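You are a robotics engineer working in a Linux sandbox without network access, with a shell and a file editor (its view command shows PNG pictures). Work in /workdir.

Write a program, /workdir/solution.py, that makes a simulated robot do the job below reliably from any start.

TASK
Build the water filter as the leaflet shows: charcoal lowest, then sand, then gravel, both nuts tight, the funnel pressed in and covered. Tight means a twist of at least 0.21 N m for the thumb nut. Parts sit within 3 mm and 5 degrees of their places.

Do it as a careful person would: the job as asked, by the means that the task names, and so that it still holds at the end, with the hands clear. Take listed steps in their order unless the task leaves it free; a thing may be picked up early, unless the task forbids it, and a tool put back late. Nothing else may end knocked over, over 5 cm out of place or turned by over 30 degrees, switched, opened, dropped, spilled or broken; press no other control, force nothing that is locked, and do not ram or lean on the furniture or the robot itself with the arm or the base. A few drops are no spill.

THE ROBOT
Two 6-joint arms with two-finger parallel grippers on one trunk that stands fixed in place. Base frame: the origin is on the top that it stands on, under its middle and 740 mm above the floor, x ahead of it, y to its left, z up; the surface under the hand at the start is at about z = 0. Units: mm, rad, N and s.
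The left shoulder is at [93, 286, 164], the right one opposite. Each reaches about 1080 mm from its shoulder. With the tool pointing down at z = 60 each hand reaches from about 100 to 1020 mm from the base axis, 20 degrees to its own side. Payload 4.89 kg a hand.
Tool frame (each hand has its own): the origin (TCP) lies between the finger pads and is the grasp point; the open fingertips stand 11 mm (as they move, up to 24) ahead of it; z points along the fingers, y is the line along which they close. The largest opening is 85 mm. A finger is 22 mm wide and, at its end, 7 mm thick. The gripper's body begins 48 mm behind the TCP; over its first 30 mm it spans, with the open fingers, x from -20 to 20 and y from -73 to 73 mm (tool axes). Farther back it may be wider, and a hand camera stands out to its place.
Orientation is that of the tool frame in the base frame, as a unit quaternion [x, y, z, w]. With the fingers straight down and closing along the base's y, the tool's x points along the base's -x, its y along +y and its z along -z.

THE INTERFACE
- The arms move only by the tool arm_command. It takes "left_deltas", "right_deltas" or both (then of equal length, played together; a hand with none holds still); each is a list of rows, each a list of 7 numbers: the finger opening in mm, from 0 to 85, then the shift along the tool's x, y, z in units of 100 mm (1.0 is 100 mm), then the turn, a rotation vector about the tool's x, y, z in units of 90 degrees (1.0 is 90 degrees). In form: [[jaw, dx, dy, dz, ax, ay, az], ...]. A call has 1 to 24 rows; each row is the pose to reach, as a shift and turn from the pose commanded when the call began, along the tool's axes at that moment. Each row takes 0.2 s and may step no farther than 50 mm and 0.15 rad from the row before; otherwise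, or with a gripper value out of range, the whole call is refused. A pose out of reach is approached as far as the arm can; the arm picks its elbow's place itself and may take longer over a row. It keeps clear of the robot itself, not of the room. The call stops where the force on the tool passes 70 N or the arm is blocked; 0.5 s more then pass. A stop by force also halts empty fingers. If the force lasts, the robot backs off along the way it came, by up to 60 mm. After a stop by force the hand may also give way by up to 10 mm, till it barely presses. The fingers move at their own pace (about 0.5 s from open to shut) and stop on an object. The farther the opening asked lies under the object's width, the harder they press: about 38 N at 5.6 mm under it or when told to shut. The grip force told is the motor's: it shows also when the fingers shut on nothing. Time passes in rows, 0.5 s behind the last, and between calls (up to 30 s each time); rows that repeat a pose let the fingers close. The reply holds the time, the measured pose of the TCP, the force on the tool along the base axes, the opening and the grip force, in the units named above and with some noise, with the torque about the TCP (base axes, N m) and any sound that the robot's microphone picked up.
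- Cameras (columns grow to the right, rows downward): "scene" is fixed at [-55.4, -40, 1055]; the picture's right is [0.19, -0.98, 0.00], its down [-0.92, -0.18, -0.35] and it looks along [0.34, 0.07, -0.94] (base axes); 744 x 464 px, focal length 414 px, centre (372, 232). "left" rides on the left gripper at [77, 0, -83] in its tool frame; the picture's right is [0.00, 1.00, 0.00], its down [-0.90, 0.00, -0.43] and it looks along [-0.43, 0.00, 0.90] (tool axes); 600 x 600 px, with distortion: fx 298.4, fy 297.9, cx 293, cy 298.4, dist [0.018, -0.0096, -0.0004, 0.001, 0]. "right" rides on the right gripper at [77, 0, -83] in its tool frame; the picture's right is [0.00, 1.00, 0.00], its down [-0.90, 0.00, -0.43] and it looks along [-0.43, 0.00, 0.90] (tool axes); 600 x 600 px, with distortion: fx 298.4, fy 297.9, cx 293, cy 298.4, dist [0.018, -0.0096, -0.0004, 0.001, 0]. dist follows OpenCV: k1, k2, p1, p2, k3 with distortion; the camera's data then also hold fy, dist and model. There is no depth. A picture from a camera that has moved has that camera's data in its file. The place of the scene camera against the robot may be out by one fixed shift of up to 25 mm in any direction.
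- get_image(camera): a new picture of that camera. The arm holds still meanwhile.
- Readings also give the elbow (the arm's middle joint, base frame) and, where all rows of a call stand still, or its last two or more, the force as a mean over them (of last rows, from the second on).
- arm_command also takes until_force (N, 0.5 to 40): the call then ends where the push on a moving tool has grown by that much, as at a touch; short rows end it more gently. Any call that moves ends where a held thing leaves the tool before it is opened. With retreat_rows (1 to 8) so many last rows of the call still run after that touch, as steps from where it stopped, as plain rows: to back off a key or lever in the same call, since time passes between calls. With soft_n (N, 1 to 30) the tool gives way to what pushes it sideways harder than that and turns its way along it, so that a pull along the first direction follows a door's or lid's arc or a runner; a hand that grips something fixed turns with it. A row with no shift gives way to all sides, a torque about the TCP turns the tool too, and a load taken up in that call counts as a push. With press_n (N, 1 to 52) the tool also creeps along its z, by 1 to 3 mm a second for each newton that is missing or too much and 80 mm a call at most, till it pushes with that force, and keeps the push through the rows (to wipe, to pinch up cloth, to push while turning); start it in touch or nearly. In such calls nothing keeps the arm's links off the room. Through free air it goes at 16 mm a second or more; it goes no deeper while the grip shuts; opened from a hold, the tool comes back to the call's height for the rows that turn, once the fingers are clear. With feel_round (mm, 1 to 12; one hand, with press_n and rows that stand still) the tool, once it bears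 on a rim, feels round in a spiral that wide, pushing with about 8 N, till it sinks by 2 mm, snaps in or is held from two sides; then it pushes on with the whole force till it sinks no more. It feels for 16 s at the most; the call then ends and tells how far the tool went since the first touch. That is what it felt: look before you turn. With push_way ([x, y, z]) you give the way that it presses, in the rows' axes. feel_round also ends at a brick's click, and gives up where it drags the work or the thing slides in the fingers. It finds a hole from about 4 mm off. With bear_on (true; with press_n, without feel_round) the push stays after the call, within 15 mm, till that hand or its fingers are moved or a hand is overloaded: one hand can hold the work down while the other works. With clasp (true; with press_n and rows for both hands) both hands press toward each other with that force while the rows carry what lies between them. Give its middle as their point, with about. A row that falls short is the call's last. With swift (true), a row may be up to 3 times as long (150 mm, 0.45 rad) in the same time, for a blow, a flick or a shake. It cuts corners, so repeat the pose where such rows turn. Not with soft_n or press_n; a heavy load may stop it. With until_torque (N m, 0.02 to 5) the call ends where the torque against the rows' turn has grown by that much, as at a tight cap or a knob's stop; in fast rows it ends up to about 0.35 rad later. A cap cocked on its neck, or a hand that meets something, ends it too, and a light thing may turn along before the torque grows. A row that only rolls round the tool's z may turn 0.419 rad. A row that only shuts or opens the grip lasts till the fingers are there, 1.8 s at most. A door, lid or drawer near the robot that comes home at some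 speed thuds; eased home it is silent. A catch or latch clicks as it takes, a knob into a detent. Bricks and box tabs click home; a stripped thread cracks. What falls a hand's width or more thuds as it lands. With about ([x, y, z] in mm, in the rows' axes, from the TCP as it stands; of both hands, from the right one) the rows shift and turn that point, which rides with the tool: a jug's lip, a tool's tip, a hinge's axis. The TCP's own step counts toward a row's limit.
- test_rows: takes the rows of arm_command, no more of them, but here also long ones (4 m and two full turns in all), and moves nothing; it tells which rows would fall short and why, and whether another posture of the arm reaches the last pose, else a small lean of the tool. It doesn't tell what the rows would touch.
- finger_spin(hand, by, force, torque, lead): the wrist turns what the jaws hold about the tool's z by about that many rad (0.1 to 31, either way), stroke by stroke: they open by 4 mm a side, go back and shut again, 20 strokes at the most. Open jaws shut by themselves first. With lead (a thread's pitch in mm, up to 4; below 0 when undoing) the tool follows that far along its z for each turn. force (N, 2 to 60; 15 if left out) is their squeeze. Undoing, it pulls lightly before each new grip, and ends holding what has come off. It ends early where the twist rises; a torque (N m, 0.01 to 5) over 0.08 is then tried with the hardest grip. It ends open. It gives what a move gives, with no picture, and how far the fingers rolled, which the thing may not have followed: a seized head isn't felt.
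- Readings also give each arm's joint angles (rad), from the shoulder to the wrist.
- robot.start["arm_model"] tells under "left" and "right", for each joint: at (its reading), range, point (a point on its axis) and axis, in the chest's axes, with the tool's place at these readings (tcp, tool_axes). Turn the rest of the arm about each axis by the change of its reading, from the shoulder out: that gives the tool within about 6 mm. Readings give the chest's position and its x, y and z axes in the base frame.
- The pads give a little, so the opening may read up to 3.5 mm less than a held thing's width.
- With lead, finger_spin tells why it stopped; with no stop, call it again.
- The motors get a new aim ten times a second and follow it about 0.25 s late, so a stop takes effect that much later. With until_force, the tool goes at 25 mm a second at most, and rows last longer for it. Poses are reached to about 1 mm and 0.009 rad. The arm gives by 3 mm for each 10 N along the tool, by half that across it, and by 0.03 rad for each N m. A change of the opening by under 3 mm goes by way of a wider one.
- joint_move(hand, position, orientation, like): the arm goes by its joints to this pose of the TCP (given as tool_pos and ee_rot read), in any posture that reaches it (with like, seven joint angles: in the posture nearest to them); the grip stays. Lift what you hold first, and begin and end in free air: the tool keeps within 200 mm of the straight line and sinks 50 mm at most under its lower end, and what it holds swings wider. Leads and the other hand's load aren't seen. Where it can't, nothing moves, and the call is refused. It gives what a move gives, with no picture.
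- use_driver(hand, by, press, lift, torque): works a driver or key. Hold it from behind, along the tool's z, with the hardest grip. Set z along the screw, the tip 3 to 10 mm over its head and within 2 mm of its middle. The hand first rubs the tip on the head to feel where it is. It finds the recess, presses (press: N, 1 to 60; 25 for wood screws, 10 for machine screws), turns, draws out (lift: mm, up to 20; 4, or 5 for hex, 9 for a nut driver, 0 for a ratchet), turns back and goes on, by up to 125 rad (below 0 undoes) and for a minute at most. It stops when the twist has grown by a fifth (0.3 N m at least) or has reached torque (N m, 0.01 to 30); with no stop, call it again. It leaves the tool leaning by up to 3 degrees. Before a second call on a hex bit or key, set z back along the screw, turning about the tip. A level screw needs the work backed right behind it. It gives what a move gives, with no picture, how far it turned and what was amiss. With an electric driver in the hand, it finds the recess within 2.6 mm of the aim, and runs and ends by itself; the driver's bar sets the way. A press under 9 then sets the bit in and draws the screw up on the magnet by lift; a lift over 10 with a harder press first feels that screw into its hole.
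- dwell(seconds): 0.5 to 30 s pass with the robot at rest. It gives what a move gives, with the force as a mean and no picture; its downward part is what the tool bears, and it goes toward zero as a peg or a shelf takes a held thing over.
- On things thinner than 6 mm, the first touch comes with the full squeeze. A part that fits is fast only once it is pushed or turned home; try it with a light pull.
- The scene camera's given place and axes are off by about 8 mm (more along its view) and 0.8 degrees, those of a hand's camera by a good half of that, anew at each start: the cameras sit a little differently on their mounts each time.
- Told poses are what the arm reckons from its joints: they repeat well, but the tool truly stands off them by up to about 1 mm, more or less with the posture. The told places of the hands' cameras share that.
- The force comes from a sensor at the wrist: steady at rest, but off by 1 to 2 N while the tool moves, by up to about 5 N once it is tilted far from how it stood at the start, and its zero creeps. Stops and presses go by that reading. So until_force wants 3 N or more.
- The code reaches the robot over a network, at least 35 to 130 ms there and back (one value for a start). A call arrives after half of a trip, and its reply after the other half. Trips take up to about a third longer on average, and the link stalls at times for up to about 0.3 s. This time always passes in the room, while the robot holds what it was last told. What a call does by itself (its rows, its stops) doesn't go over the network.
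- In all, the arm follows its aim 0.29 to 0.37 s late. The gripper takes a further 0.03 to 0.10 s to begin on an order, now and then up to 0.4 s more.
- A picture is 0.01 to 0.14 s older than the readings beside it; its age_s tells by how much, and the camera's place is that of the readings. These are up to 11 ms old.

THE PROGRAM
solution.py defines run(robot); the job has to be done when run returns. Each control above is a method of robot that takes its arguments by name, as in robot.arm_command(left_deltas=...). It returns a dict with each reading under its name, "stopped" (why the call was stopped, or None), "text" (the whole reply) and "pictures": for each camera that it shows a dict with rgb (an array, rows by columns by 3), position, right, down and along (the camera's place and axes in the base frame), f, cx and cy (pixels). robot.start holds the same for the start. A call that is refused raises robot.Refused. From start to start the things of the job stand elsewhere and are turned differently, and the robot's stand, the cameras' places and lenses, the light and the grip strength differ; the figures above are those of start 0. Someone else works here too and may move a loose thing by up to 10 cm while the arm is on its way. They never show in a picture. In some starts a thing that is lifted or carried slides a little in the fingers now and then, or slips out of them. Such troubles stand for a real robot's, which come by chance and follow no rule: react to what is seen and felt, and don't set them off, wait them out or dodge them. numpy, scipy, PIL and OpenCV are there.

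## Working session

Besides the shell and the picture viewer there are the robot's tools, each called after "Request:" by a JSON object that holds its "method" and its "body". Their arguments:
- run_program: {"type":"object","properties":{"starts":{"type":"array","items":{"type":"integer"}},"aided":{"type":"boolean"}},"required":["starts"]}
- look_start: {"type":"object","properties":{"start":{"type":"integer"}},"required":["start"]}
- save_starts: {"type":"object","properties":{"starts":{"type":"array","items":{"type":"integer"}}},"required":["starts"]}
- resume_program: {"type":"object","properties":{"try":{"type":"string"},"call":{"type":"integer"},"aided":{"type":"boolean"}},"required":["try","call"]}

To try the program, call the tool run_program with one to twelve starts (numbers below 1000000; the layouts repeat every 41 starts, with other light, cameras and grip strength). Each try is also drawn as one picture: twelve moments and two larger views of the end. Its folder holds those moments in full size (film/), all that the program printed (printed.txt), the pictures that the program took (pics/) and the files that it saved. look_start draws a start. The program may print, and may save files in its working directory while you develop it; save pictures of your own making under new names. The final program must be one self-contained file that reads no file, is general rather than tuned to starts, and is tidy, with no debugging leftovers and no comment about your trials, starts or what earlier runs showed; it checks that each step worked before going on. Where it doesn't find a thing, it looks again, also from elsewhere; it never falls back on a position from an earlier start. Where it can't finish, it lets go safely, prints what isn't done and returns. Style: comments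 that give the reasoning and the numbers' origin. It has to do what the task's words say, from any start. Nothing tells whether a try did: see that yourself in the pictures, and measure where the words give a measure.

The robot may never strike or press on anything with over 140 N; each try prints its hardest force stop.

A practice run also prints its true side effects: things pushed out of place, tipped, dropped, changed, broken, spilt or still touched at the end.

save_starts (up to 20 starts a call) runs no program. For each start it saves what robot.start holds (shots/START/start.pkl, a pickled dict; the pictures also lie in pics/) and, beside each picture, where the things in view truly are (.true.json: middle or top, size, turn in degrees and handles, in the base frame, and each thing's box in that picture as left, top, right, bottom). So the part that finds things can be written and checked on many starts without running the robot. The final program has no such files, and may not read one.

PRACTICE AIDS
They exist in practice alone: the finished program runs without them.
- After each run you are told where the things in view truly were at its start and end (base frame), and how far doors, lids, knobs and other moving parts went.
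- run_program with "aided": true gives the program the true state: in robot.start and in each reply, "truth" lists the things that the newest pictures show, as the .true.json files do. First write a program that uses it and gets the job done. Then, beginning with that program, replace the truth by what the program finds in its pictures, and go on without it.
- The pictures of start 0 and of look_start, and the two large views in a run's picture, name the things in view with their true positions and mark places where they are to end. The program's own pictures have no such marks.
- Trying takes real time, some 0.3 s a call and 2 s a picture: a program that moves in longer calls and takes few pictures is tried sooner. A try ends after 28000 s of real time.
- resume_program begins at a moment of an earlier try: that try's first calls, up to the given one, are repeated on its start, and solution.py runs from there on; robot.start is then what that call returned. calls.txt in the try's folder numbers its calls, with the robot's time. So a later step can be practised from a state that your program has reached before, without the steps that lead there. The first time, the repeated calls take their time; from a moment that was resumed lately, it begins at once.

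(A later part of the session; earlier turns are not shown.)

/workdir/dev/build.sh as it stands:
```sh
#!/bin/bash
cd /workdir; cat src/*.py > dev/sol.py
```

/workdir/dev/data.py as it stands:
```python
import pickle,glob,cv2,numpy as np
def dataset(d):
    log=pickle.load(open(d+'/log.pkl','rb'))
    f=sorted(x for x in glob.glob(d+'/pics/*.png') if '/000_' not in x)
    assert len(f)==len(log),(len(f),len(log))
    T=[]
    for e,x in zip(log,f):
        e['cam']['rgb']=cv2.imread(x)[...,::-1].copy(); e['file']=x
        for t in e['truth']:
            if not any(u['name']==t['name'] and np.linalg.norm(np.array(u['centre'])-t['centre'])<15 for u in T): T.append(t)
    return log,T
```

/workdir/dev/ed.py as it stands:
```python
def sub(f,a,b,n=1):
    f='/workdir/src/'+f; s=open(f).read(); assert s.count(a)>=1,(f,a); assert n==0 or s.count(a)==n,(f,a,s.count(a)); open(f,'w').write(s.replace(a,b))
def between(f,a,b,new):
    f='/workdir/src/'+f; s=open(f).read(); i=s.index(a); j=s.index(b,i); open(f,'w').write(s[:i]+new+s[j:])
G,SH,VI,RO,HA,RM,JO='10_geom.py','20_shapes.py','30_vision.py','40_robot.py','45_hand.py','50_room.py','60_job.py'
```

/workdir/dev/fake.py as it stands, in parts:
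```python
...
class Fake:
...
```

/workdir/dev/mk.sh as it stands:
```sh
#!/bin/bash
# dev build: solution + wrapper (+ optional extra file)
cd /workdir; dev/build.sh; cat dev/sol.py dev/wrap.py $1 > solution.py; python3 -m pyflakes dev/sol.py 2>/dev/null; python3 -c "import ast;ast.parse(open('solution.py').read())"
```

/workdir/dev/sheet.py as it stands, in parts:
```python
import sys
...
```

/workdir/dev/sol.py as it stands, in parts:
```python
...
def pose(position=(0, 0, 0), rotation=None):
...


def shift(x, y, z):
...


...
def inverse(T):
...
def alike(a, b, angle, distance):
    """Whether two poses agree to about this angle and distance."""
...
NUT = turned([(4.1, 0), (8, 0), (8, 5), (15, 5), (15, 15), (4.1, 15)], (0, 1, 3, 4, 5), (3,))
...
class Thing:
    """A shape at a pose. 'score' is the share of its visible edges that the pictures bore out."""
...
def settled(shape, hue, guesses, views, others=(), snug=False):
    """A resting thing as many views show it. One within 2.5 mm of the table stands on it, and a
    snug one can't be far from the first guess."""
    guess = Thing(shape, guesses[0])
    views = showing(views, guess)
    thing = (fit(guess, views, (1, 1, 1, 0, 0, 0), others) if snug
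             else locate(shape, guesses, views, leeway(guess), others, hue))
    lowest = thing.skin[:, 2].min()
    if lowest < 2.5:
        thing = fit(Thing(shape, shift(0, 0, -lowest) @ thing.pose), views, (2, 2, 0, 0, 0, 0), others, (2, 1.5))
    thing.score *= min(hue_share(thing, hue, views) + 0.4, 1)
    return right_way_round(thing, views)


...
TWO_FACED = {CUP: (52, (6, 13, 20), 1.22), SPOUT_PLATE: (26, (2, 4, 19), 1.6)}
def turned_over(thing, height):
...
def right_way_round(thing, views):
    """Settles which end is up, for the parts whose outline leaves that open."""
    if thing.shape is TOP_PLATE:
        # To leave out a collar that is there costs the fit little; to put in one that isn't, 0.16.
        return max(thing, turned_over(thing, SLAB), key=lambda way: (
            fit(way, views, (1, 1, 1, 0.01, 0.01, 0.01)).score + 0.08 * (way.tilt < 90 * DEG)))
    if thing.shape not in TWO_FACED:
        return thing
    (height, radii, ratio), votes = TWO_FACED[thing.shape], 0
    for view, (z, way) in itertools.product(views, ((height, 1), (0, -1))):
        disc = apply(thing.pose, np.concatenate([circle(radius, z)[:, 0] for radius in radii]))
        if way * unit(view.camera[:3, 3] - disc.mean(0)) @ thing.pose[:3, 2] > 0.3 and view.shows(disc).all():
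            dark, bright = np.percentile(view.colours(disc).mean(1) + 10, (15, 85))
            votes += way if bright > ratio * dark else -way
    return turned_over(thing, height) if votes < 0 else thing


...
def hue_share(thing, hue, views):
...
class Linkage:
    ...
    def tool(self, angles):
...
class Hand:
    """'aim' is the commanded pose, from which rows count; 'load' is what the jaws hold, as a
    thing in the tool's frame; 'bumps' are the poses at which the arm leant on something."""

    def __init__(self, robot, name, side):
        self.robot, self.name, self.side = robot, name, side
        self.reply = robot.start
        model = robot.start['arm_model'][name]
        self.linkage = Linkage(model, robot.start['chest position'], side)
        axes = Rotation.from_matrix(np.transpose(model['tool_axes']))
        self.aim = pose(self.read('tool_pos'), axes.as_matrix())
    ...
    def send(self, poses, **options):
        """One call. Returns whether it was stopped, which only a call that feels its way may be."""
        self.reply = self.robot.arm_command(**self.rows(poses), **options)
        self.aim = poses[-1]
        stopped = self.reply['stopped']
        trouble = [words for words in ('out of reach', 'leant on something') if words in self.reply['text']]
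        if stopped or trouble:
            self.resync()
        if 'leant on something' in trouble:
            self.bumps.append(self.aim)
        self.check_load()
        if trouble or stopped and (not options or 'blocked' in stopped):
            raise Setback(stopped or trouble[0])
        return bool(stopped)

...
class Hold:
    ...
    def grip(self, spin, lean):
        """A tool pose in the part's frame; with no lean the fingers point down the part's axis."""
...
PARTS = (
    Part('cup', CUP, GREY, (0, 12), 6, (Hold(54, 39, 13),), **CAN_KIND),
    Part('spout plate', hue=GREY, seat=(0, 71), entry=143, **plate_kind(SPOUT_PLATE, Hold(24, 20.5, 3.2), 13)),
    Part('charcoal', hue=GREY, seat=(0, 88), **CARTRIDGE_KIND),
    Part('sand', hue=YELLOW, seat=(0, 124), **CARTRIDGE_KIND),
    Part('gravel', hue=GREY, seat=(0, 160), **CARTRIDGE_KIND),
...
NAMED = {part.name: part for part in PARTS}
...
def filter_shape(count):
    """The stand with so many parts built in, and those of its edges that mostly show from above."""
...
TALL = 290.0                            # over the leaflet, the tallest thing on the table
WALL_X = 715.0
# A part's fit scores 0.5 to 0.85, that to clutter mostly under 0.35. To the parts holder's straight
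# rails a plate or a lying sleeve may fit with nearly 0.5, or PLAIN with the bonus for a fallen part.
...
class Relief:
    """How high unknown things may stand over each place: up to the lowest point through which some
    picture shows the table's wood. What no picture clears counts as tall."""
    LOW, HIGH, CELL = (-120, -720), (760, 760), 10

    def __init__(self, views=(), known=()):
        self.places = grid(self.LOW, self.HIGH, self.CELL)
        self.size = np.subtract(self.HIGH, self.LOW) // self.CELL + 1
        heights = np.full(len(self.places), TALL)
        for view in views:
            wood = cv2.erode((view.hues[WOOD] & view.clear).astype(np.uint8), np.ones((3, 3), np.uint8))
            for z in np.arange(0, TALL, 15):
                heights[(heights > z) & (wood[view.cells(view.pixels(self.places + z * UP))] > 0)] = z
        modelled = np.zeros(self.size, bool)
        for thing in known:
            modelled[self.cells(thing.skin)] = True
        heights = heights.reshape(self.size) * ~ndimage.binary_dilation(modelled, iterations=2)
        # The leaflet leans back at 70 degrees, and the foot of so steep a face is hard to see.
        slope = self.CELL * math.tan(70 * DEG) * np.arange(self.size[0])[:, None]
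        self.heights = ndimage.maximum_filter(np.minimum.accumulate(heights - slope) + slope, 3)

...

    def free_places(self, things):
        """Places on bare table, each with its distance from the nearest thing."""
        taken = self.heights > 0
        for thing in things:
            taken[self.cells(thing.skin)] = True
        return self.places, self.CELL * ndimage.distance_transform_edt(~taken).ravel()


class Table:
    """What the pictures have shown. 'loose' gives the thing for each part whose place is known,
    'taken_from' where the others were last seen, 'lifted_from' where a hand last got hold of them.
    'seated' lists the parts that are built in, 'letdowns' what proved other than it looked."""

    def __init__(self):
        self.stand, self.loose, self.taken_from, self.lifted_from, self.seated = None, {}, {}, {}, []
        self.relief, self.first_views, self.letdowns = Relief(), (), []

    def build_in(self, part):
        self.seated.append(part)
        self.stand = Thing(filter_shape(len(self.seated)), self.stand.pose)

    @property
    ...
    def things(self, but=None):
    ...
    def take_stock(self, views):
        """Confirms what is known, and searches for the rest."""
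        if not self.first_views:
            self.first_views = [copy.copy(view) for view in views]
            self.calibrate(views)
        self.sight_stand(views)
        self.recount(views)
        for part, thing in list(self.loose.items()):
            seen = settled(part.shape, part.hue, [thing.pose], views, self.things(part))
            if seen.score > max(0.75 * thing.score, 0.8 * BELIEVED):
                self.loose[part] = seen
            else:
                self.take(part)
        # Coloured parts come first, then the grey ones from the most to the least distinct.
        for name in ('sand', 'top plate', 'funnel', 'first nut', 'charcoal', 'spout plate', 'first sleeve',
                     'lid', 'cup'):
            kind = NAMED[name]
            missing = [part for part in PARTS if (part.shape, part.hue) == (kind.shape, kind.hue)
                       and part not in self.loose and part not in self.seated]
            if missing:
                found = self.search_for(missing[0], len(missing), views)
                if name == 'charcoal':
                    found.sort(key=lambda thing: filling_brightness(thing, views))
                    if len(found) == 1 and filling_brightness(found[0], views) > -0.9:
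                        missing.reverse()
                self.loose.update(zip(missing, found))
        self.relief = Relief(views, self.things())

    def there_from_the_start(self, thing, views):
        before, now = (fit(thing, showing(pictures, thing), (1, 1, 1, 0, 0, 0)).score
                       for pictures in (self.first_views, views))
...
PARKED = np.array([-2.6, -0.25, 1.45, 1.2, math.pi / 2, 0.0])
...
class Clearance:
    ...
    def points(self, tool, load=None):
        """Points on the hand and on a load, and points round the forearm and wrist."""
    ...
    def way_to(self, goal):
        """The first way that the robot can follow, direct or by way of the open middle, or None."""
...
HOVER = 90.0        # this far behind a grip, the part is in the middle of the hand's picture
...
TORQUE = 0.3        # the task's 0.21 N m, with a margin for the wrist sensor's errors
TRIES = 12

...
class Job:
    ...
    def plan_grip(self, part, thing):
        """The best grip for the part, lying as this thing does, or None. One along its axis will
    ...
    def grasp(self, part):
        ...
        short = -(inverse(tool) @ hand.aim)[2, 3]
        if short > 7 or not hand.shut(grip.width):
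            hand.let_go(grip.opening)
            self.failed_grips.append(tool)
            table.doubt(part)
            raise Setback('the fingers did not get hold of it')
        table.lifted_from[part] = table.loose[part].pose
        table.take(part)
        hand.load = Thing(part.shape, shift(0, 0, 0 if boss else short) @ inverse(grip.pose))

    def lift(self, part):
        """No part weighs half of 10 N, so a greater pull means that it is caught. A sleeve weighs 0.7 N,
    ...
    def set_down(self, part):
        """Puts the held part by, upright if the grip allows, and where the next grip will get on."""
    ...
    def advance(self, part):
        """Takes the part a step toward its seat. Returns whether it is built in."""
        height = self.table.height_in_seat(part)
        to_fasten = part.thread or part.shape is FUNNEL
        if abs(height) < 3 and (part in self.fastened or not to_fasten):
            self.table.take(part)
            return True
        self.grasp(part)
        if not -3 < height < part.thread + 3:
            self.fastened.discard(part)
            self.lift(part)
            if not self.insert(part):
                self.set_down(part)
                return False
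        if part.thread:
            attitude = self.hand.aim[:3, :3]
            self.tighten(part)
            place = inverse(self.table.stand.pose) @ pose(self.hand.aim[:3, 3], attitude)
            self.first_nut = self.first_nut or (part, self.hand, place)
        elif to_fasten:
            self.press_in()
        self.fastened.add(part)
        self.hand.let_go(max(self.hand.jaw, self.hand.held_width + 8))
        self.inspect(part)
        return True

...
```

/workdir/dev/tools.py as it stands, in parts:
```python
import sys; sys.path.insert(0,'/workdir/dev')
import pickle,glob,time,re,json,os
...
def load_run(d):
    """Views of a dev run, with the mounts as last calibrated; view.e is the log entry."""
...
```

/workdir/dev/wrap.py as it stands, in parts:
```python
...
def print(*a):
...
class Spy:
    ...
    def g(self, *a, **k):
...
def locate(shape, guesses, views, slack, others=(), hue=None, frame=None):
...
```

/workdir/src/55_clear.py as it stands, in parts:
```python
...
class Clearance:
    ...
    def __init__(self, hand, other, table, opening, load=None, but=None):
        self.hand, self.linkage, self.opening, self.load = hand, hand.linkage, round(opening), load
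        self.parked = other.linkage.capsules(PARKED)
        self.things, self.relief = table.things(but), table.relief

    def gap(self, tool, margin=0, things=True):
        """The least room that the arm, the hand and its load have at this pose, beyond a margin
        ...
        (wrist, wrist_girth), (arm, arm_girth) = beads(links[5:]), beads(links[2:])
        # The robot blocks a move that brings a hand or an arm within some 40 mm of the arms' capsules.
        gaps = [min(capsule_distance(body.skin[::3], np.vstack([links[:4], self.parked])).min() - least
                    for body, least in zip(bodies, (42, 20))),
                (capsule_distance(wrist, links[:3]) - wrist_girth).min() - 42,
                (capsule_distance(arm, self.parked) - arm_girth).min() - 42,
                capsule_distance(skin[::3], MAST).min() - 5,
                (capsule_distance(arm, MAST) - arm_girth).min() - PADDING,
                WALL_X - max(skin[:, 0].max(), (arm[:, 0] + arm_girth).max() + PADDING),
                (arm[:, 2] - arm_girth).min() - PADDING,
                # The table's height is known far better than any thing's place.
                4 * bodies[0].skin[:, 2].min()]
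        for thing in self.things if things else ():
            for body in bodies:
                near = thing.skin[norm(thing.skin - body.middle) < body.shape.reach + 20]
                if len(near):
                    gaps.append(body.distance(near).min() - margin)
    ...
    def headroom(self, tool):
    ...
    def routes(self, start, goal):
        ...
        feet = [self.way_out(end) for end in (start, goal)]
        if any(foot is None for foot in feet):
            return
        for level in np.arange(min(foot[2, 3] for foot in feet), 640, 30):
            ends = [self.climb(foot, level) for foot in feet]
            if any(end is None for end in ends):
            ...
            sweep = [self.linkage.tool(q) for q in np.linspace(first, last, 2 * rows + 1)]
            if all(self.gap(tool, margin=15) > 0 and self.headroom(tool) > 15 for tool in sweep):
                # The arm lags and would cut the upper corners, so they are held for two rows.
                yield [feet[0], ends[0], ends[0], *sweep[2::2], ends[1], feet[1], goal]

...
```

```bash
cd /workdir/dev; cp -r ../src ../src_028; cat > e70.py <<'E'
from ed import *
CL='55_clear.py'
sub(VI,"""    thing.score *= min(hue_share(thing, hue, views) + 0.4, 1)
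    return right_way_round(thing, views)
""","""    thing = right_way_round(thing, views)
    thing.score *= min(hue_share(thing, hue, views) + 0.4, 1)
    return thing
""")
sub(VI,"""    if thing.shape not in TWO_FACED:
""","""    if thing.shape is NUT:
        # With the wrong end up, its wheel fits a little to one side, but some 0.15 less well.
        flipped = locate(NUT, [turned_over(thing, 15).pose], views, (3, 3, 0, 0, 0, 0))
        return flipped if flipped.score > thing.score + 0.04 else thing
    if thing.shape not in TWO_FACED:
""")
sub(RM,"""WALL_X = 715.0
""","")
sub(RM,"""    def free_places(self, things):""","""    def far_edge(self):
        \"\"\"The farthest x at which a stretch of the table lies bare.\"\"\"
        return self.LOW[0] + self.CELL * np.flatnonzero(self.bare.sum(1) > 15).max(initial=0)

    def free_places(self, things):""")
sub(RM,"""    LOW, HIGH, CELL = (-120, -720), (760, 760), 10""","""    LOW, HIGH, CELL = (-120, -720), (800, 760), 10""")
sub(RM,"""        modelled = np.zeros(self.size, bool)
""","""        self.bare = heights.reshape(self.size) == 0
        modelled = np.zeros(self.size, bool)
""")
sub(RM,"""    'seated' lists the parts that are built in, 'letdowns' what proved other than it looked.\"\"\"
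""","""    'seated' lists the parts that are built in, 'letdowns' what proved other than it looked.
    'wall' is the x up to which there is room: till it is seen, just what the viewpoints need.\"\"\"
""")
sub(RM,"""        self.relief, self.first_views, self.letdowns = Relief(), (), []
""","""        self.relief, self.wall, self.first_views, self.letdowns = Relief(), 620, (), []
""")
sub(RM,"""        self.relief = Relief(views, self.things())
""","""        self.relief = Relief(views, self.things())
        # The wall stands a good 30 mm behind the table.
        self.wall = max(self.wall, self.relief.far_edge() + 30)
""")
sub(CL,"""        self.things, self.relief = table.things(but), table.relief
""","""        self.things, self.relief, self.wall = table.things(but), table.relief, table.wall
""")
sub(CL,"WALL_X - max(","self.wall - max(")
sub(JO,"TRIES = 12","TRIES = 20")
sub(JO,"""        hand.load = Thing(part.shape, shift(0, 0, 0 if boss else short) @ inverse(grip.pose))
""","""        hand.load = Thing(part.shape, shift(0, 0, 0 if boss else short) @ inverse(grip.pose))
        return grip
""")
sub(JO,"""        self.grasp(part)
""","""        grip = self.grasp(part)
""")
sub(JO,"""                self.set_down(part)
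                return False
""","""                self.set_down(part)
                # If the grip was meant to do, the part may not have lain as it seemed to.
                self.in_doubt = grip.prospect > 0
                return False
""")
E
PYTHONPATH=/workdir/dev python3 e70.py && ./build.sh && cat wrap.py | head -150
```

```text
# ===== dev wrapper =====
import pickle, sys, time, traceback, builtins
np.set_printoptions(precision=1, suppress=True, linewidth=200)
LOG = []; TXT = []; G = {'t': 0, 'truth': [], 'job': None, 'tag': '', 'part': None}
TN = {'cup':'steel cup','spout plate':'spout plate','charcoal':'charcoal cartridge','sand':'sand cartridge','gravel':'gravel cartridge','first sleeve':'spacer sleeve','second sleeve':'spacer sleeve','top plate':'top plate','first nut':'thumb nut','second nut':'thumb nut','funnel':'funnel','lid':'funnel lid','stand':'filter stand'}
def say(*a):
    TXT.append(f"{G['t']:6.1f} " + ' '.join(map(str, a)))
def flush():
    open('log.txt', 'w').write('\n'.join(TXT) + '\n'); pickle.dump(LOG, open('log.pkl', 'wb'))
def print(*a):
    say('PRINT', *a); builtins.print(f"{G['t']:.0f}", *a)
def vs(name, thing):
    T = [t for t in G['truth'] if t['name'] == TN[name]]
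    s = f"{name} {thing.score:.2f} at {thing.middle} tilt {thing.tilt/DEG:.1f}"
    if T:
        t = min(T, key=lambda t: norm(thing.middle - t['centre']))
        s += f" | err {thing.middle - t['centre']} true tilt {t['tilt']}"
        if thing.shape.period: s += f" dyaw {wrap(heading(thing.pose) - t['yaw']*DEG, math.pi)/DEG:.1f}"
    return s
class Spy:
    def __init__(s, r): s.r = r; s.start = r.start; s.Refused = r.Refused
    def __getattr__(s, n):
        f = getattr(s.r, n)
        def call(**k):
            r = f(**k); G['t'] = r.get('time_s', G['t'])
            if n == 'get_image':
                p = r['pictures'][k['camera']]; G['truth'] = r.get('truth', []); j = G['job']; h = j.hand
                LOG.append(dict(t=G['t'], tag=G['tag'], hand=k['camera'], cam={a: b for a, b in p.items() if a != 'rgb'}, truth=G['truth'], width=float(h.read('width')),
                    told=h.lens.told, mount=h.lens.mount, load=h.load and h.load.pose, stand=j.table.stand and j.table.stand.pose,
                    loose={q.name: t.pose for q, t in j.table.loose.items()}, seated=[q.name for q in j.table.seated],
                    taken={q.name: t for q, t in j.table.taken_from.items()}, lifted={q.name: t for q, t in j.table.lifted_from.items()}))
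            elif n == 'test_rows':
                if 'fall short' in r['text']: say('    test_rows', r['text'][:200])
            else:
                ex = [l[:170] for l in r['text'].split('\n') if l and not l.startswith(('left', 'right', 'chest', 'time', 'stops so', 'head pan'))]
                if ex or k.get('press_n'):
                    h = k.get('hand') or ('left' if 'left_deltas' in k else 'right' if 'right_deltas' in k else G['job'].hand.name)
                    more = f"roll {r[h + '_joint angles'][-1]} T {r[h + '_torque']}" if n == 'finger_spin' else ''
                    say('   ', n, {a: b for a, b in k.items() if 'deltas' not in a and a not in ('push_way', 'hand', 'by', 'lead')}, r[h + '_tool_pos'], 'F', r[h + '_wrist_force'], 'w', r[h + '_width'], more, [e.replace('the force on the tool changed by as much as was asked', 'TOUCH').split('; the commanded')[0] for e in ex])
            return r
        return call
def hook(cls, name, before=None, after=None):
    f = getattr(cls, name)
    def g(self, *a, **k):
        if before: before(self, *a)
        t = time.process_time(); r = f(self, *a, **k)
        if after: after(self, r, time.process_time() - t, *a)
        return r
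    setattr(cls, name, g)
def tag(n):
    def b(self, *a):
        G['part'] = self.table.due
        G['tag'] = n + ':' + G['part'].name; say(G['tag'], 'pic', len(LOG)); flush()
    return b
for n in ('survey', 'grasp', 'insert', 'inspect', 'tighten', 'press_in', 'set_down', 'retighten'): hook(Job, n, tag(n))
def stock(self, r, dt, views):
    G['truth'] = [t for e in LOG[-len(views):] for t in e['truth']]
    say('stock cpu', round(dt), vs('stand', self.stand))
    for p, t in self.loose.items():
        if len(LOG) < 25 or p is G['part']: say('     ', vs(p.name, t))
    for p in PARTS:
        if p not in self.loose and p not in self.seated: say('      MISSING', p.name, {(tuple(t['centre']), t['tilt']) for t in G['truth'] if t['name'] == TN[p.name]})
hook(Table, 'take_stock', None, stock)
_distinct = distinct
def distinct(t, o=()):
    G['last'] = _distinct(t, o); return G['last']
hook(Table, 'search_for', None, lambda s, r, dt, p, n, v: say('      cands', p.name, [(round(float(t.score), 2), t.middle.round().tolist(), round(t.tilt / DEG)) for t in G['last'][:4]]) if len(LOG) > 12 else None)
hook(Table, 'calibrate', None, lambda s, r, dt, v: say('calibrate cpu', round(dt), [(inverse(h.lens.told) @ h.lens.mount)[:3, 3] for h in G['job'].hands]))
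hook(Table, 'sight_stand', None, lambda s, r, dt, *a: say('    ', vs('stand', r)))
hook(Job, 'plan_grip', None, lambda s, r, dt, p, t: say('   grip' if not s.hand.load else '   next', *((r.hand.name, 'w', r.width, 'spin', round(heading(r.pose @ turn(0, math.pi, 0)) / DEG), 'lean', round(angle_between(r.pose[:3, 2], -UP) / DEG),
     'tool lean', round(angle_between((t.pose @ r.pose)[:3, 2], -UP) / DEG), 'risk', round(s.room(r.hand, r.opening).risk(t.pose @ r.pose), 1), 'prospect', round(r.prospect, 1), 'bite', round(r.bite, 1)) if r else ('none',)), 'cpu', round(dt, 1), t.middle[:2] if s.hand.load else ''))
hook(Clearance, 'way_to', None, lambda s, r, dt, *a: say('   route', r and round(max(p[2, 3] for p in r)), 'to', a[0][:3, 3], 'cpu', round(dt, 1)) if not r or dt > 3 or s.hand.load else None)
hook(Job, 'lower', None, lambda s, r, dt, p, rest, sp: say('     lower', r, 'height', round((inverse(rest) @ s.hand.aim @ s.hand.load.pose)[2, 3], 1)))
hook(Hand, 'shut', None, lambda s, r, dt, w: say('     shut', s.held_width, s.read('grasp_force'), s.read('tool_pos'), 'F', s.read('wrist_force')))
hook(Job, 'sight_load', None, lambda s, r, dt, p: say('      weight', round(s.hand.weight(), 1)))
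hook(Job, 'lift', None, lambda s, r, dt, p: say('      lifted, weight', round(s.hand.weight(), 1)))
_locate, _fit = locate, fit
def locate(shape, guesses, views, slack, others=(), hue=None, frame=None):
    G['in'] = True; r = _locate(shape, guesses, views, slack, others, hue, frame); G['in'] = False
    if len(views) == 1 and SOLE not in shape.solids and G['tag'].startswith(('grasp', 'insert')):
        d = (inverse(views[0].tool) @ r.pose @ inverse(guesses[0]) @ views[0].tool)
        say('     ', 'hover' if frame is None else 'slid?' if slack[2] > 3 else 'load ', vs(G['part'].name, r), 'moved', (r.middle - apply(guesses[0], shape.middle)) @ views[0].tool[:3, :3], rotvec(d) / DEG)
    return r
def fit(thing, views, slack, *a, **k):
    r = _fit(thing, views, slack, *a, **k)
    if G['tag'].startswith('inspect') and SOLE not in thing.shape.solids: say('      off', r.middle - thing.middle, vs(G['part'].name, r))
    return r
hook(Job, '__init__', None, lambda s, *a: G.update(job=s))
_run = run
def run(robot):
    try:
        _run(Spy(robot))
        if 'after' in G: G['after'](G['job'])
    except Exception as e: say(traceback.format_exc()); print('CRASH', repr(e)[:100])
    say('end'); flush()
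```

```bash
cd /workdir/dev; cat > e71.py <<'E'
from ed import *
CL='55_clear.py'
sub(RM,"""        \"\"\"The farthest x at which a stretch of the table lies bare.\"\"\"
        return self.LOW[0] + self.CELL * np.flatnonzero(self.bare.sum(1) > 15).max(initial=0)
""","""        \"\"\"The x at which the table ends: no 150 mm of it lie bare from there on.\"\"\"
        rows = self.LOW[0] + self.CELL * np.arange(self.size[0])
        return rows[(rows > 600) & (self.CELL * self.bare.sum(1) < 150)].min(initial=self.HIGH[0])
""")
sub(RM,"""        # The wall stands a good 30 mm behind the table.
        self.wall = max(self.wall, self.relief.far_edge() + 30)
""","""        self.wall = self.relief.far_edge() + 25     # It stands at least that far behind the table.
""")
sub(HA,"""        if 'leant on something' in trouble:
""","""        if 'leant on something' in trouble or 'passed its limit' in self.reply['text']:
""")
sub(HA,"""'bumps' are the poses at which the arm leant on something.""","""'bumps' are the poses at which the arm ran into something.""")
sub(CL,"""        if any(foot is None for foot in feet):
            return
""","""        if any(foot is None for foot in feet):
            return
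        bumps = [bump for bump in self.hand.bumps if not any(alike(bump, end, 0.5, 150) for end in (start, goal))]
""")
sub(CL,"""            if all(self.gap(tool, margin=15) > 0 and self.headroom(tool) > 15 for tool in sweep):
""","""            if all(self.gap(tool, margin=15) > 0 and self.headroom(tool) > 15
                   and not any(alike(tool, bump, 0.5, 120) for bump in bumps) for tool in sweep):
""")
E
PYTHONPATH=/workdir/dev python3 e71.py && ./build.sh; cat smoke.py | head -120; cat allsmoke.sh
```

```text
"""Runs solution.py offline with canned pictures and a vision that believes its priors. smoke.py start [part=tilt ...]"""
import sys,os; sys.path.insert(0,'/workdir'); 
from fake import *
import solution as S
import tempfile; os.chdir(tempfile.mkdtemp()); st=int(sys.argv[1]) if len(sys.argv)>1 else 0
class F2(Fake):
    def get_image(s,camera):
        p=dict(s.start['pictures'][camera]); h=[h for h in S.G['job'].hands if h.name==camera][0]; C=s.T[camera]@h.lens.told
        p.update(position=C[:3,3],right=C[:3,0],down=C[:3,1],along=C[:3,2]); return dict(pictures={camera:p})
    def arm_command(s,**k):
        rows=k.get('left_deltas') or k.get('right_deltas'); s.w=S.G.get('gw',0) if rows[-1][0]==S.G.get('gw',0)-10 else 0
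        touch=k.get('until_force')==5 or k.get('until_force')==4 and S.G['tag'].startswith('press_in')
        if touch:
            key='left_deltas' if 'left_deltas' in k else 'right_deltas'; k[key]=rows[:max(1,len(rows)-7)]
        r=Fake.arm_command(s,**k); r['time_s']=s.t; r['stopped']='touch' if touch else None; return r
    def finger_spin(s,**k): return dict(s.r,text='rose to the torque')
stand,loose,heights,truth=pickle.load(open(f'/workdir/cache/{st}.pkl','rb'))
def lay(p,P,tilt):
    shape=p.shape; return S.Thing(shape,shift(*P[:2,3],0)@turn(0,0,1.0)@S.resting(shape,tilt)[0],0.6)
TILT={a.split('=')[0]:int(a.split('=')[1]) for a in sys.argv[2:]}
def stock(self,views):
    if not self.loose and not self.seated:
        self.stand=S.Thing(S.STAND,stand); self.loose={S.NAMED[n]:S.Thing(S.NAMED[n].shape,P,0.6) for n,P in loose.items()}
        for n,t in TILT.items(): self.loose[S.NAMED[n]]=lay(S.NAMED[n],loose[n],t)
    for p in S.PARTS:
        if p not in self.loose and p not in self.seated:
            t=S.Thing(p.shape,self.taken_from[p]).tilt/DEG; self.loose[p]=S.Thing(p.shape,self.taken_from[p],0.6) if t<1 or t>179 or p.shape.period==0 and round(t) in p.tilts else lay(p,self.taken_from[p],0 if t<61 else 180 if t>115 and p.shape.period else round(t)); S.say('   released at',round(t))
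    self.relief.heights=heights
S.Table.take_stock=stock; S.right_way_round=lambda t,v:t
S._locate=lambda shape,guesses,*a,**k:S.Thing(shape,guesses[0],0.6); S._fit=lambda thing,*a,**k:S.Thing(thing.shape,thing.pose,0.6)
S.hook(S.Job,'plan_grip',None,lambda s,r,dt,p,t:r and not s.hand.load and S.G.update(gw=r.width))
if __name__=='__main__': S.run(F2(st)); print(''.join(l[:150] for l in open("log.txt") if re.search('grip|next|PRINT|set_down|released|rror|File',l)))
#!/bin/bash
# allsmoke.sh layouts...: condensed smoke results
cd /workdir/dev; printf '%s\n' "$@" | xargs -P2 -I{} sh -c 'python3 smoke.py {} > /tmp/smoke_{}.txt 2>&1'
for s in "$@"; do echo "== $s: $(grep -a -E 'grip |set_down|PRINT|rror' /tmp/smoke_$s.txt | awk '/ grip /&&!/PRINT/{ if ($9!=0 || $12>10 || $14>4 || $16<12) printf "[%s w%s l%s tl%s r%s p%s] ",substr($3,1,1),$5,$9,$12,$14,$16; next} /set_down/{printf "SET(%s) ",$2;next} {$1="";$2=""; printf "%s; ",$0}')"; done
```

```bash
cd /workdir/dev; sed -n 1,60p fake.py; grep -n "def gripper" -A32 ../src/20_shapes.py
```

```text
"""Offline robot: kinematics only; survey pictures come from an old dataset."""
from tools import *
import sol
class Fake:
    class Refused(Exception): pass
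    def __init__(s,start):
        s.start=pickle.load(open(f'/workdir/shots/{start}/start.pkl','rb')); s.r={k:v for k,v in s.start.items()}; s.t=0
        s.T={h:pose(s.r[h+'_tool_pos'],Rotation.from_quat(s.r[h+'_ee_rot']).as_matrix()) for h in('left','right')}; s.trace=[]
    def arm_command(s,left_deltas=None,right_deltas=None,**k):
        h='left' if left_deltas else 'right'; rows=left_deltas or right_deltas; T0=prev=s.T[h]; assert 1<=len(rows)<=24
        for r in rows:
            T=T0@twist(np.r_[np.array(r[1:4])*100,np.array(r[4:])*math.pi/2]); d=inverse(prev)@T
            assert norm(d[:3,3])<=50 and norm(rotvec(d))<=0.15 and 0<=r[0]<=85,(d,r); prev=T; s.trace.append((h,T))
        s.T[h]=T; s.t+=0.2*len(rows)+0.5
        s.r=dict(s.r,stopped=None,text='',**{h+'_tool_pos':T[:3,3],h+'_ee_rot':Rotation.from_matrix(T[:3,:3]).as_quat(),h+'_width':max(rows[-1][0],s.__dict__.get('w',0))}); return s.r
    def dwell(s,seconds): s.t+=seconds; return s.r
    def test_rows(s,**k): return dict(text='ok')
215:def gripper(opening):
216-    """The hand in its tool frame, from the robot's description and pictures by the other hand."""
217-    y, z = opening / 2, tip_reach(opening)
218-    knee = (57 + 10 * (opening / 85) ** 2, -67 - 14 * opening / 85)
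219-    solids = list(HOUSING)
220-    for s in (1, -1):
221-        solids += [bar((s * (y + 4.5), z - 12), (s * (y + 4.5), z), 9, 22),
222-                   bar((s * (y + 7.5), z - 42), (s * (y + 7.5), z - 12), 15, 22),
223-                   bar((s * (y + 9), z - 39), (s * 13, -74), 12, 39),
224-                   bar((s * (y + 24), z - 40), (s * knee[0], knee[1]), 13, 29)]
225-    return Shape(solids)
226-
227-
```

```bash
cd /workdir/dev; sed -n 205,214p ../src/20_shapes.py; cat > t63.py <<'E'
from fake import *
import sol
log,V=load_run('028_start64')
job=Job(Fake(23)); tb=job.table; e=log[29]
tb.stand=Thing(filter_shape(1),e['stand']); tb.seated=[PARTS[0]]
tb.loose={NAMED[n]:Thing(NAMED[n].shape,P,0.6) for n,P in e['loose'].items()}
tb.relief=Relief([V[i] for i in range(13,25)],tb.things()); print('edge',tb.relief.far_edge())
for wall in (715,665):
    tb.wall=wall; h=job.hands[1]; h.aim=h.linkage.tool(PARKED); job.hand=job.hands[0]
    p=NAMED['spout plate']; g=job.plan_grip(p,tb.loose[p]); print(g.hand.name,g.opening)
    room=job.room(g.hand,g.opening); g.hand.aim=g.hand.linkage.tool(PARKED)
    way=room.way_to(tb.loose[p].pose@g.pose@shift(0,0,-HOVER))
    for t in way:
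        if t[0,3]>450:
            hand,arm=room.points(t); print(t[:3,3].round(),'hand max x',hand[:,0].max().round(),hand[hand[:,0].argmax()].round(),'arm',arm[:,0].max().round())
E
OMP_NUM_THREADS=1 python3 t63.py
```

```text
WRIST = Lathe([(0, -190), (39, -190), (39, -95), (0, -95)])
HOUSING = [WRIST, Box((-20, -40, -100), (20, 40, -48), step=12.0),
           Box((-57, -16, -120), (-33, 16, -77), step=12.0),
           Box((63, -14, -114), (93, 14, -77), step=12.0),
           Box((0, -10, -6), (34, 10, 6), shift(36, 0, -120) @ turn(0, -25 * DEG, 0), 12.0)]


@lru_cache(None)
edge 640
right 38
[ 460. -742.  417.] hand max x 523.0 [ 523. -715.  487.] arm 537.0
[ 485. -717.  414.] hand max x 546.0 [ 546. -687.  484.] arm 563.0
[ 508. -691.  410.] hand max x 567.0 [ 567. -657.  481.] arm 587.0
[ 529. -663.  407.] hand max x 586.0 [ 586. -690.  525.] arm 609.0
[ 549. -633.  404.] hand max x 608.0 [ 608. -656.  521.] arm 630.0
[ 567. -602.  400.] hand max x 628.0 [ 628. -621.  518.] arm 649.0
[ 583. -569.  396.] hand max x 645.0 [ 645. -584.  514.] arm 665.0
[ 597. -535.  393.] hand max x 660.0 [ 660. -545.  510.] arm 680.0
[ 608. -500.  389.] hand max x 672.0 [ 672. -505.  507.] arm 692.0
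[ 618. -463.  385.] hand max x 681.0 [ 681. -465.  503.] arm 701.0
[ 624. -426.  381.] hand max x 688.0 [ 688. -423.  499.] arm 708.0
[ 628. -388.  377.] hand max x 692.0 [ 692. -380.  495.] arm 713.0
[ 630. -349.  373.] hand max x 693.0 [ 693. -337.  491.] arm 714.0
[ 628. -310.  369.] hand max x 691.0 [ 691. -294.  487.] arm 713.0
[ 624. -271.  365.] hand max x 687.0 [ 687. -282.  483.] arm 709.0
[ 618. -232.  361.] hand max x 681.0 [ 681. -239.  479.] arm 702.0
[ 608. -193.  357.] hand max x 672.0 [ 672. -195.  474.] arm 692.0
[ 596. -154.  352.] hand max x 660.0 [ 660. -152.  470.] arm 680.0
[ 581. -116.  348.] hand max x 644.0 [ 644. -110.  466.] arm 664.0
[563. -79. 344.] hand max x 626.0 [626. -68. 461.] arm 646.0
[543. -43. 339.] hand max x 605.0 [605. -28. 457.] arm 625.0
[520.  -9. 335.] hand max x 581.0 [581.  11. 452.] arm 601.0
[494.  25. 330.] hand max x 553.0 [553.  49. 447.] arm 574.0
[466.  57. 325.] hand max x 524.0 [524.  85. 443.] arm 548.0
right 38
[ 464. -667.  573.] hand max x 523.0 [ 523. -633.  643.] arm 542.0
[ 485. -637.  573.] hand max x 542.0 [ 542. -664.  691.] arm 565.0
[ 504. -605.  573.] hand max x 563.0 [ 563. -627.  691.] arm 585.0
[ 521. -571.  573.] hand max x 582.0 [ 582. -588.  691.] arm 603.0
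[ 536. -535.  573.] hand max x 598.0 [ 598. -548.  690.] arm 618.0
[ 547. -499.  572.] hand max x 610.0 [ 610. -506.  690.] arm 630.0
[ 556. -461.  572.] hand max x 619.0 [ 619. -463.  690.] arm 639.0
[ 561. -422.  572.] hand max x 625.0 [ 625. -419.  689.] arm 646.0
[ 564. -383.  572.] hand max x 628.0 [ 628. -375.  689.] arm 648.0
[ 563. -343.  571.] hand max x 626.0 [ 626. -330.  688.] arm 648.0
[ 560. -303.  571.] hand max x 621.0 [ 621. -285.  688.] arm 644.0
[ 553. -263.  570.] hand max x 616.0 [ 616. -272.  688.] arm 637.0
[ 543. -223.  569.] hand max x 606.0 [ 606. -227.  687.] arm 627.0
[ 529. -185.  569.] hand max x 593.0 [ 593. -183.  686.] arm 613.0
[ 513. -146.  568.] hand max x 576.0 [ 576. -139.  686.] arm 596.0
[ 493. -110.  567.] hand max x 556.0 [556. -97. 685.] arm 576.0
[470. -74. 566.] hand max x 532.0 [532. -57. 684.] arm 552.0
```

```bash
cd /workdir/dev; cat > e72.py <<'E'
from ed import *
sub(RM,"""        self.wall = self.relief.far_edge() + 25     # It stands at least that far behind the table.
""","""        self.wall = self.relief.far_edge() + 10     # It stands 25 to 30 mm behind the table.
""")
E
PYTHONPATH=/workdir/dev python3 e72.py; sed -i 's/    self.relief.heights=heights/    self.relief.heights=np.pad(heights,((0,self.relief.size[0]-heights.shape[0]),(0,0)),mode="edge"); self.wall=WALL/' smoke.py; sed -i 's/^def lay(p,P,tilt):/WALL=650 if st==23 else 700 if st in (0,3,4,6,7,17,20,21,22) else 750\ndef lay(p,P,tilt):/' smoke.py; ./mk.sh; OMP_NUM_THREADS=1 ./allsmoke.sh 23 0 3 4 6 7 17 20 21 22 1 2; cat t45.py; cat A.txt B.txt
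```

```text
== 23: [l w52 l15 tl15 r0.0 p26] [r w30 l45 tl45 r0.0 p0] SET(set_down:second) [r w59 l30 tl30 r0.0 p15.0]   The filter is built.; 
== 0: [l w20 l15 tl15 r2.4 p26] [l w58 l30 tl37 r0.0 p26]   The filter is built.; 
== 3: [r w54 l0 tl7 r2.8 p0] SET(set_down:spout) [l w20 l15 tl15 r4.9 p26] [l w32 l15 tl19 r0.6 p21.3]   The filter is built.; 
== 4:   The filter is built.; 
== 6: [r w30 l15 tl15 r0.6 p0] SET(set_down:first)   The filter is built.; 
== 7: [r w54 l0 tl20 r0.0 p0] SET(set_down:spout) [r w52 l15 tl15 r0.0 p0] SET(set_down:charcoal) [r w52 l30 tl30 r0.0 p17.8]   The filter is built.; 
== 17: [r w24 l0 tl12 r0.0 p26] [r w52 l15 tl15 r0.0 p0] SET(set_down:charcoal) [l w20 l15 tl15 r1.2 p26] [l w20 l15 tl15 r5.3 p26] [r w59 l30 tl30 r0.3 p15.1]   The filter is built.; 
== 20: [r w52 l30 tl30 r0.1 p17.8]   The filter is built.; 
== 21: [l w54 l30 tl37 r1.6 p0] SET(set_down:spout) [l w20 l15 tl15 r1.0 p26]   The filter is built.; 
== 22: [l w24 l0 tl30 r0.1 p26] [l w52 l15 tl15 r0.0 p0] SET(set_down:charcoal) [r w52 l15 tl15 r0.0 p26] [r w30 l0 tl0 r6.5 p26]   The filter is built.; 
== 1: [l w20 l15 tl15 r3.1 p26] [r w32 l15 tl8 r0.0 p21.3] [r w30 l15 tl15 r0.4 p0] SET(set_down:first)   The filter is built.; 
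== 2: [l w58 l30 tl30 r5.6 p26]   The filter is built.; 
"""t45.py tag runs...: first survey offline; one line each"""
from tools import *
import sol
np.set_printoptions(precision=1,suppress=True,linewidth=200)
for run in sys.argv[2:]:
    try:
        log,V=load_run(run); S=[V[i] for i in range(12)]; T=[t for v in S for t in v.e['truth']]
    except Exception as e: print(run,'skip',repr(e)[:50]); continue
    for v in S: v.lens.mount=v.lens.told
    t0=time.time(); tb=Table(); tb.take_stock(S)
    E={p.name:norm(f.middle-nearest(T,p.name,f.middle)['centre']) for p,f in tb.loose.items()}
    sc={p.name:f.score for p,f in tb.loose.items()}
    L={v.e['hand']:inverse(v.lens.told)@v.lens.mount for v in S}
    w=max(E,key=E.get); m=min(sc,key=sc.get)
    print(f"{run:12} n {len(E)} mean {np.mean(list(sc.values())):.3f} min {sc[m]:.2f} {m[:7]:7} err {np.median(list(E.values())):.1f} max {E[w]:.1f} {w[:7]:7} cpu {time.time()-t0:.0f}",*[f"{d[:3,3]}{rotvec(d)/DEG}" for d in L.values()],flush=True)
014_start0 018_start1 014_start2 014_start3 019_start4 019_start5 019_start6 021_start7 019_start8 020_start9 019_start10 019_start11 021_start12 021_start13 021_start14 021_start15 021_start16 021_start17 014_start18 022_start19 022_start20
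014_start21 021_start22 014_start23 022_start24 016_start25 022_start26 022_start27 014_start28 022_start29 023_start30 023_start31 023_start32 023_start33 014_start34 014_start35 023_start36 019_start37 023_start38 019_start39 022_start48 022_start57 023_start78 023_start80
```

```bash
cd /workdir/dev; sed -i 's/cpu {time.time()-t0:.0f}",\*\[.*\],flush=True)/cpu {time.time()-t0:.0f} wall {tb.wall} flipped {[p.name for p,f in tb.loose.items() if f.tilt>1]} leaflet {[t["centre"][0] for t in T if t["name"]=="leaflet"][:1]}",flush=True)/' t45.py; python3 --version; tail -1 t45.py; grep -n "far_edge" ../src/*.py
```

```text
Python 3.13.15
    print(f"{run:12} n {len(E)} mean {np.mean(list(sc.values())):.3f} min {sc[m]:.2f} {m[:7]:7} err {np.median(list(E.values())):.1f} max {E[w]:.1f} {w[:7]:7} cpu {time.time()-t0:.0f} wall {tb.wall} flipped {[p.name for p,f in tb.loose.items() if f.tilt>1]} leaflet {[t["centre"][0] for t in T if t["name"]=="leaflet"][:1]}",flush=True)
../src/50_room.py:126:    def far_edge(self):
../src/50_room.py:252:        self.wall = self.relief.far_edge() + 10     # It stands 25 to 30 mm behind the table.
```

```bash
cd /workdir/dev; mkdir -p /tmp/snap29; cp sol.py tools.py data.py sheet.py t45.py /tmp/snap29/; sed -i "s#sys.path.insert(0,'/workdir/dev')#sys.path.insert(0,'/tmp/snap29')#" /tmp/snap29/tools.py; cd /tmp/snap29; (OMP_NUM_THREADS=1 nohup nice python3 t45.py x $(cat /workdir/dev/A.txt /workdir/dev/B.txt) > /tmp/first29.txt 2>&1 &); sleep 100; cat /tmp/first29.txt
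```

```text
(no output)
```

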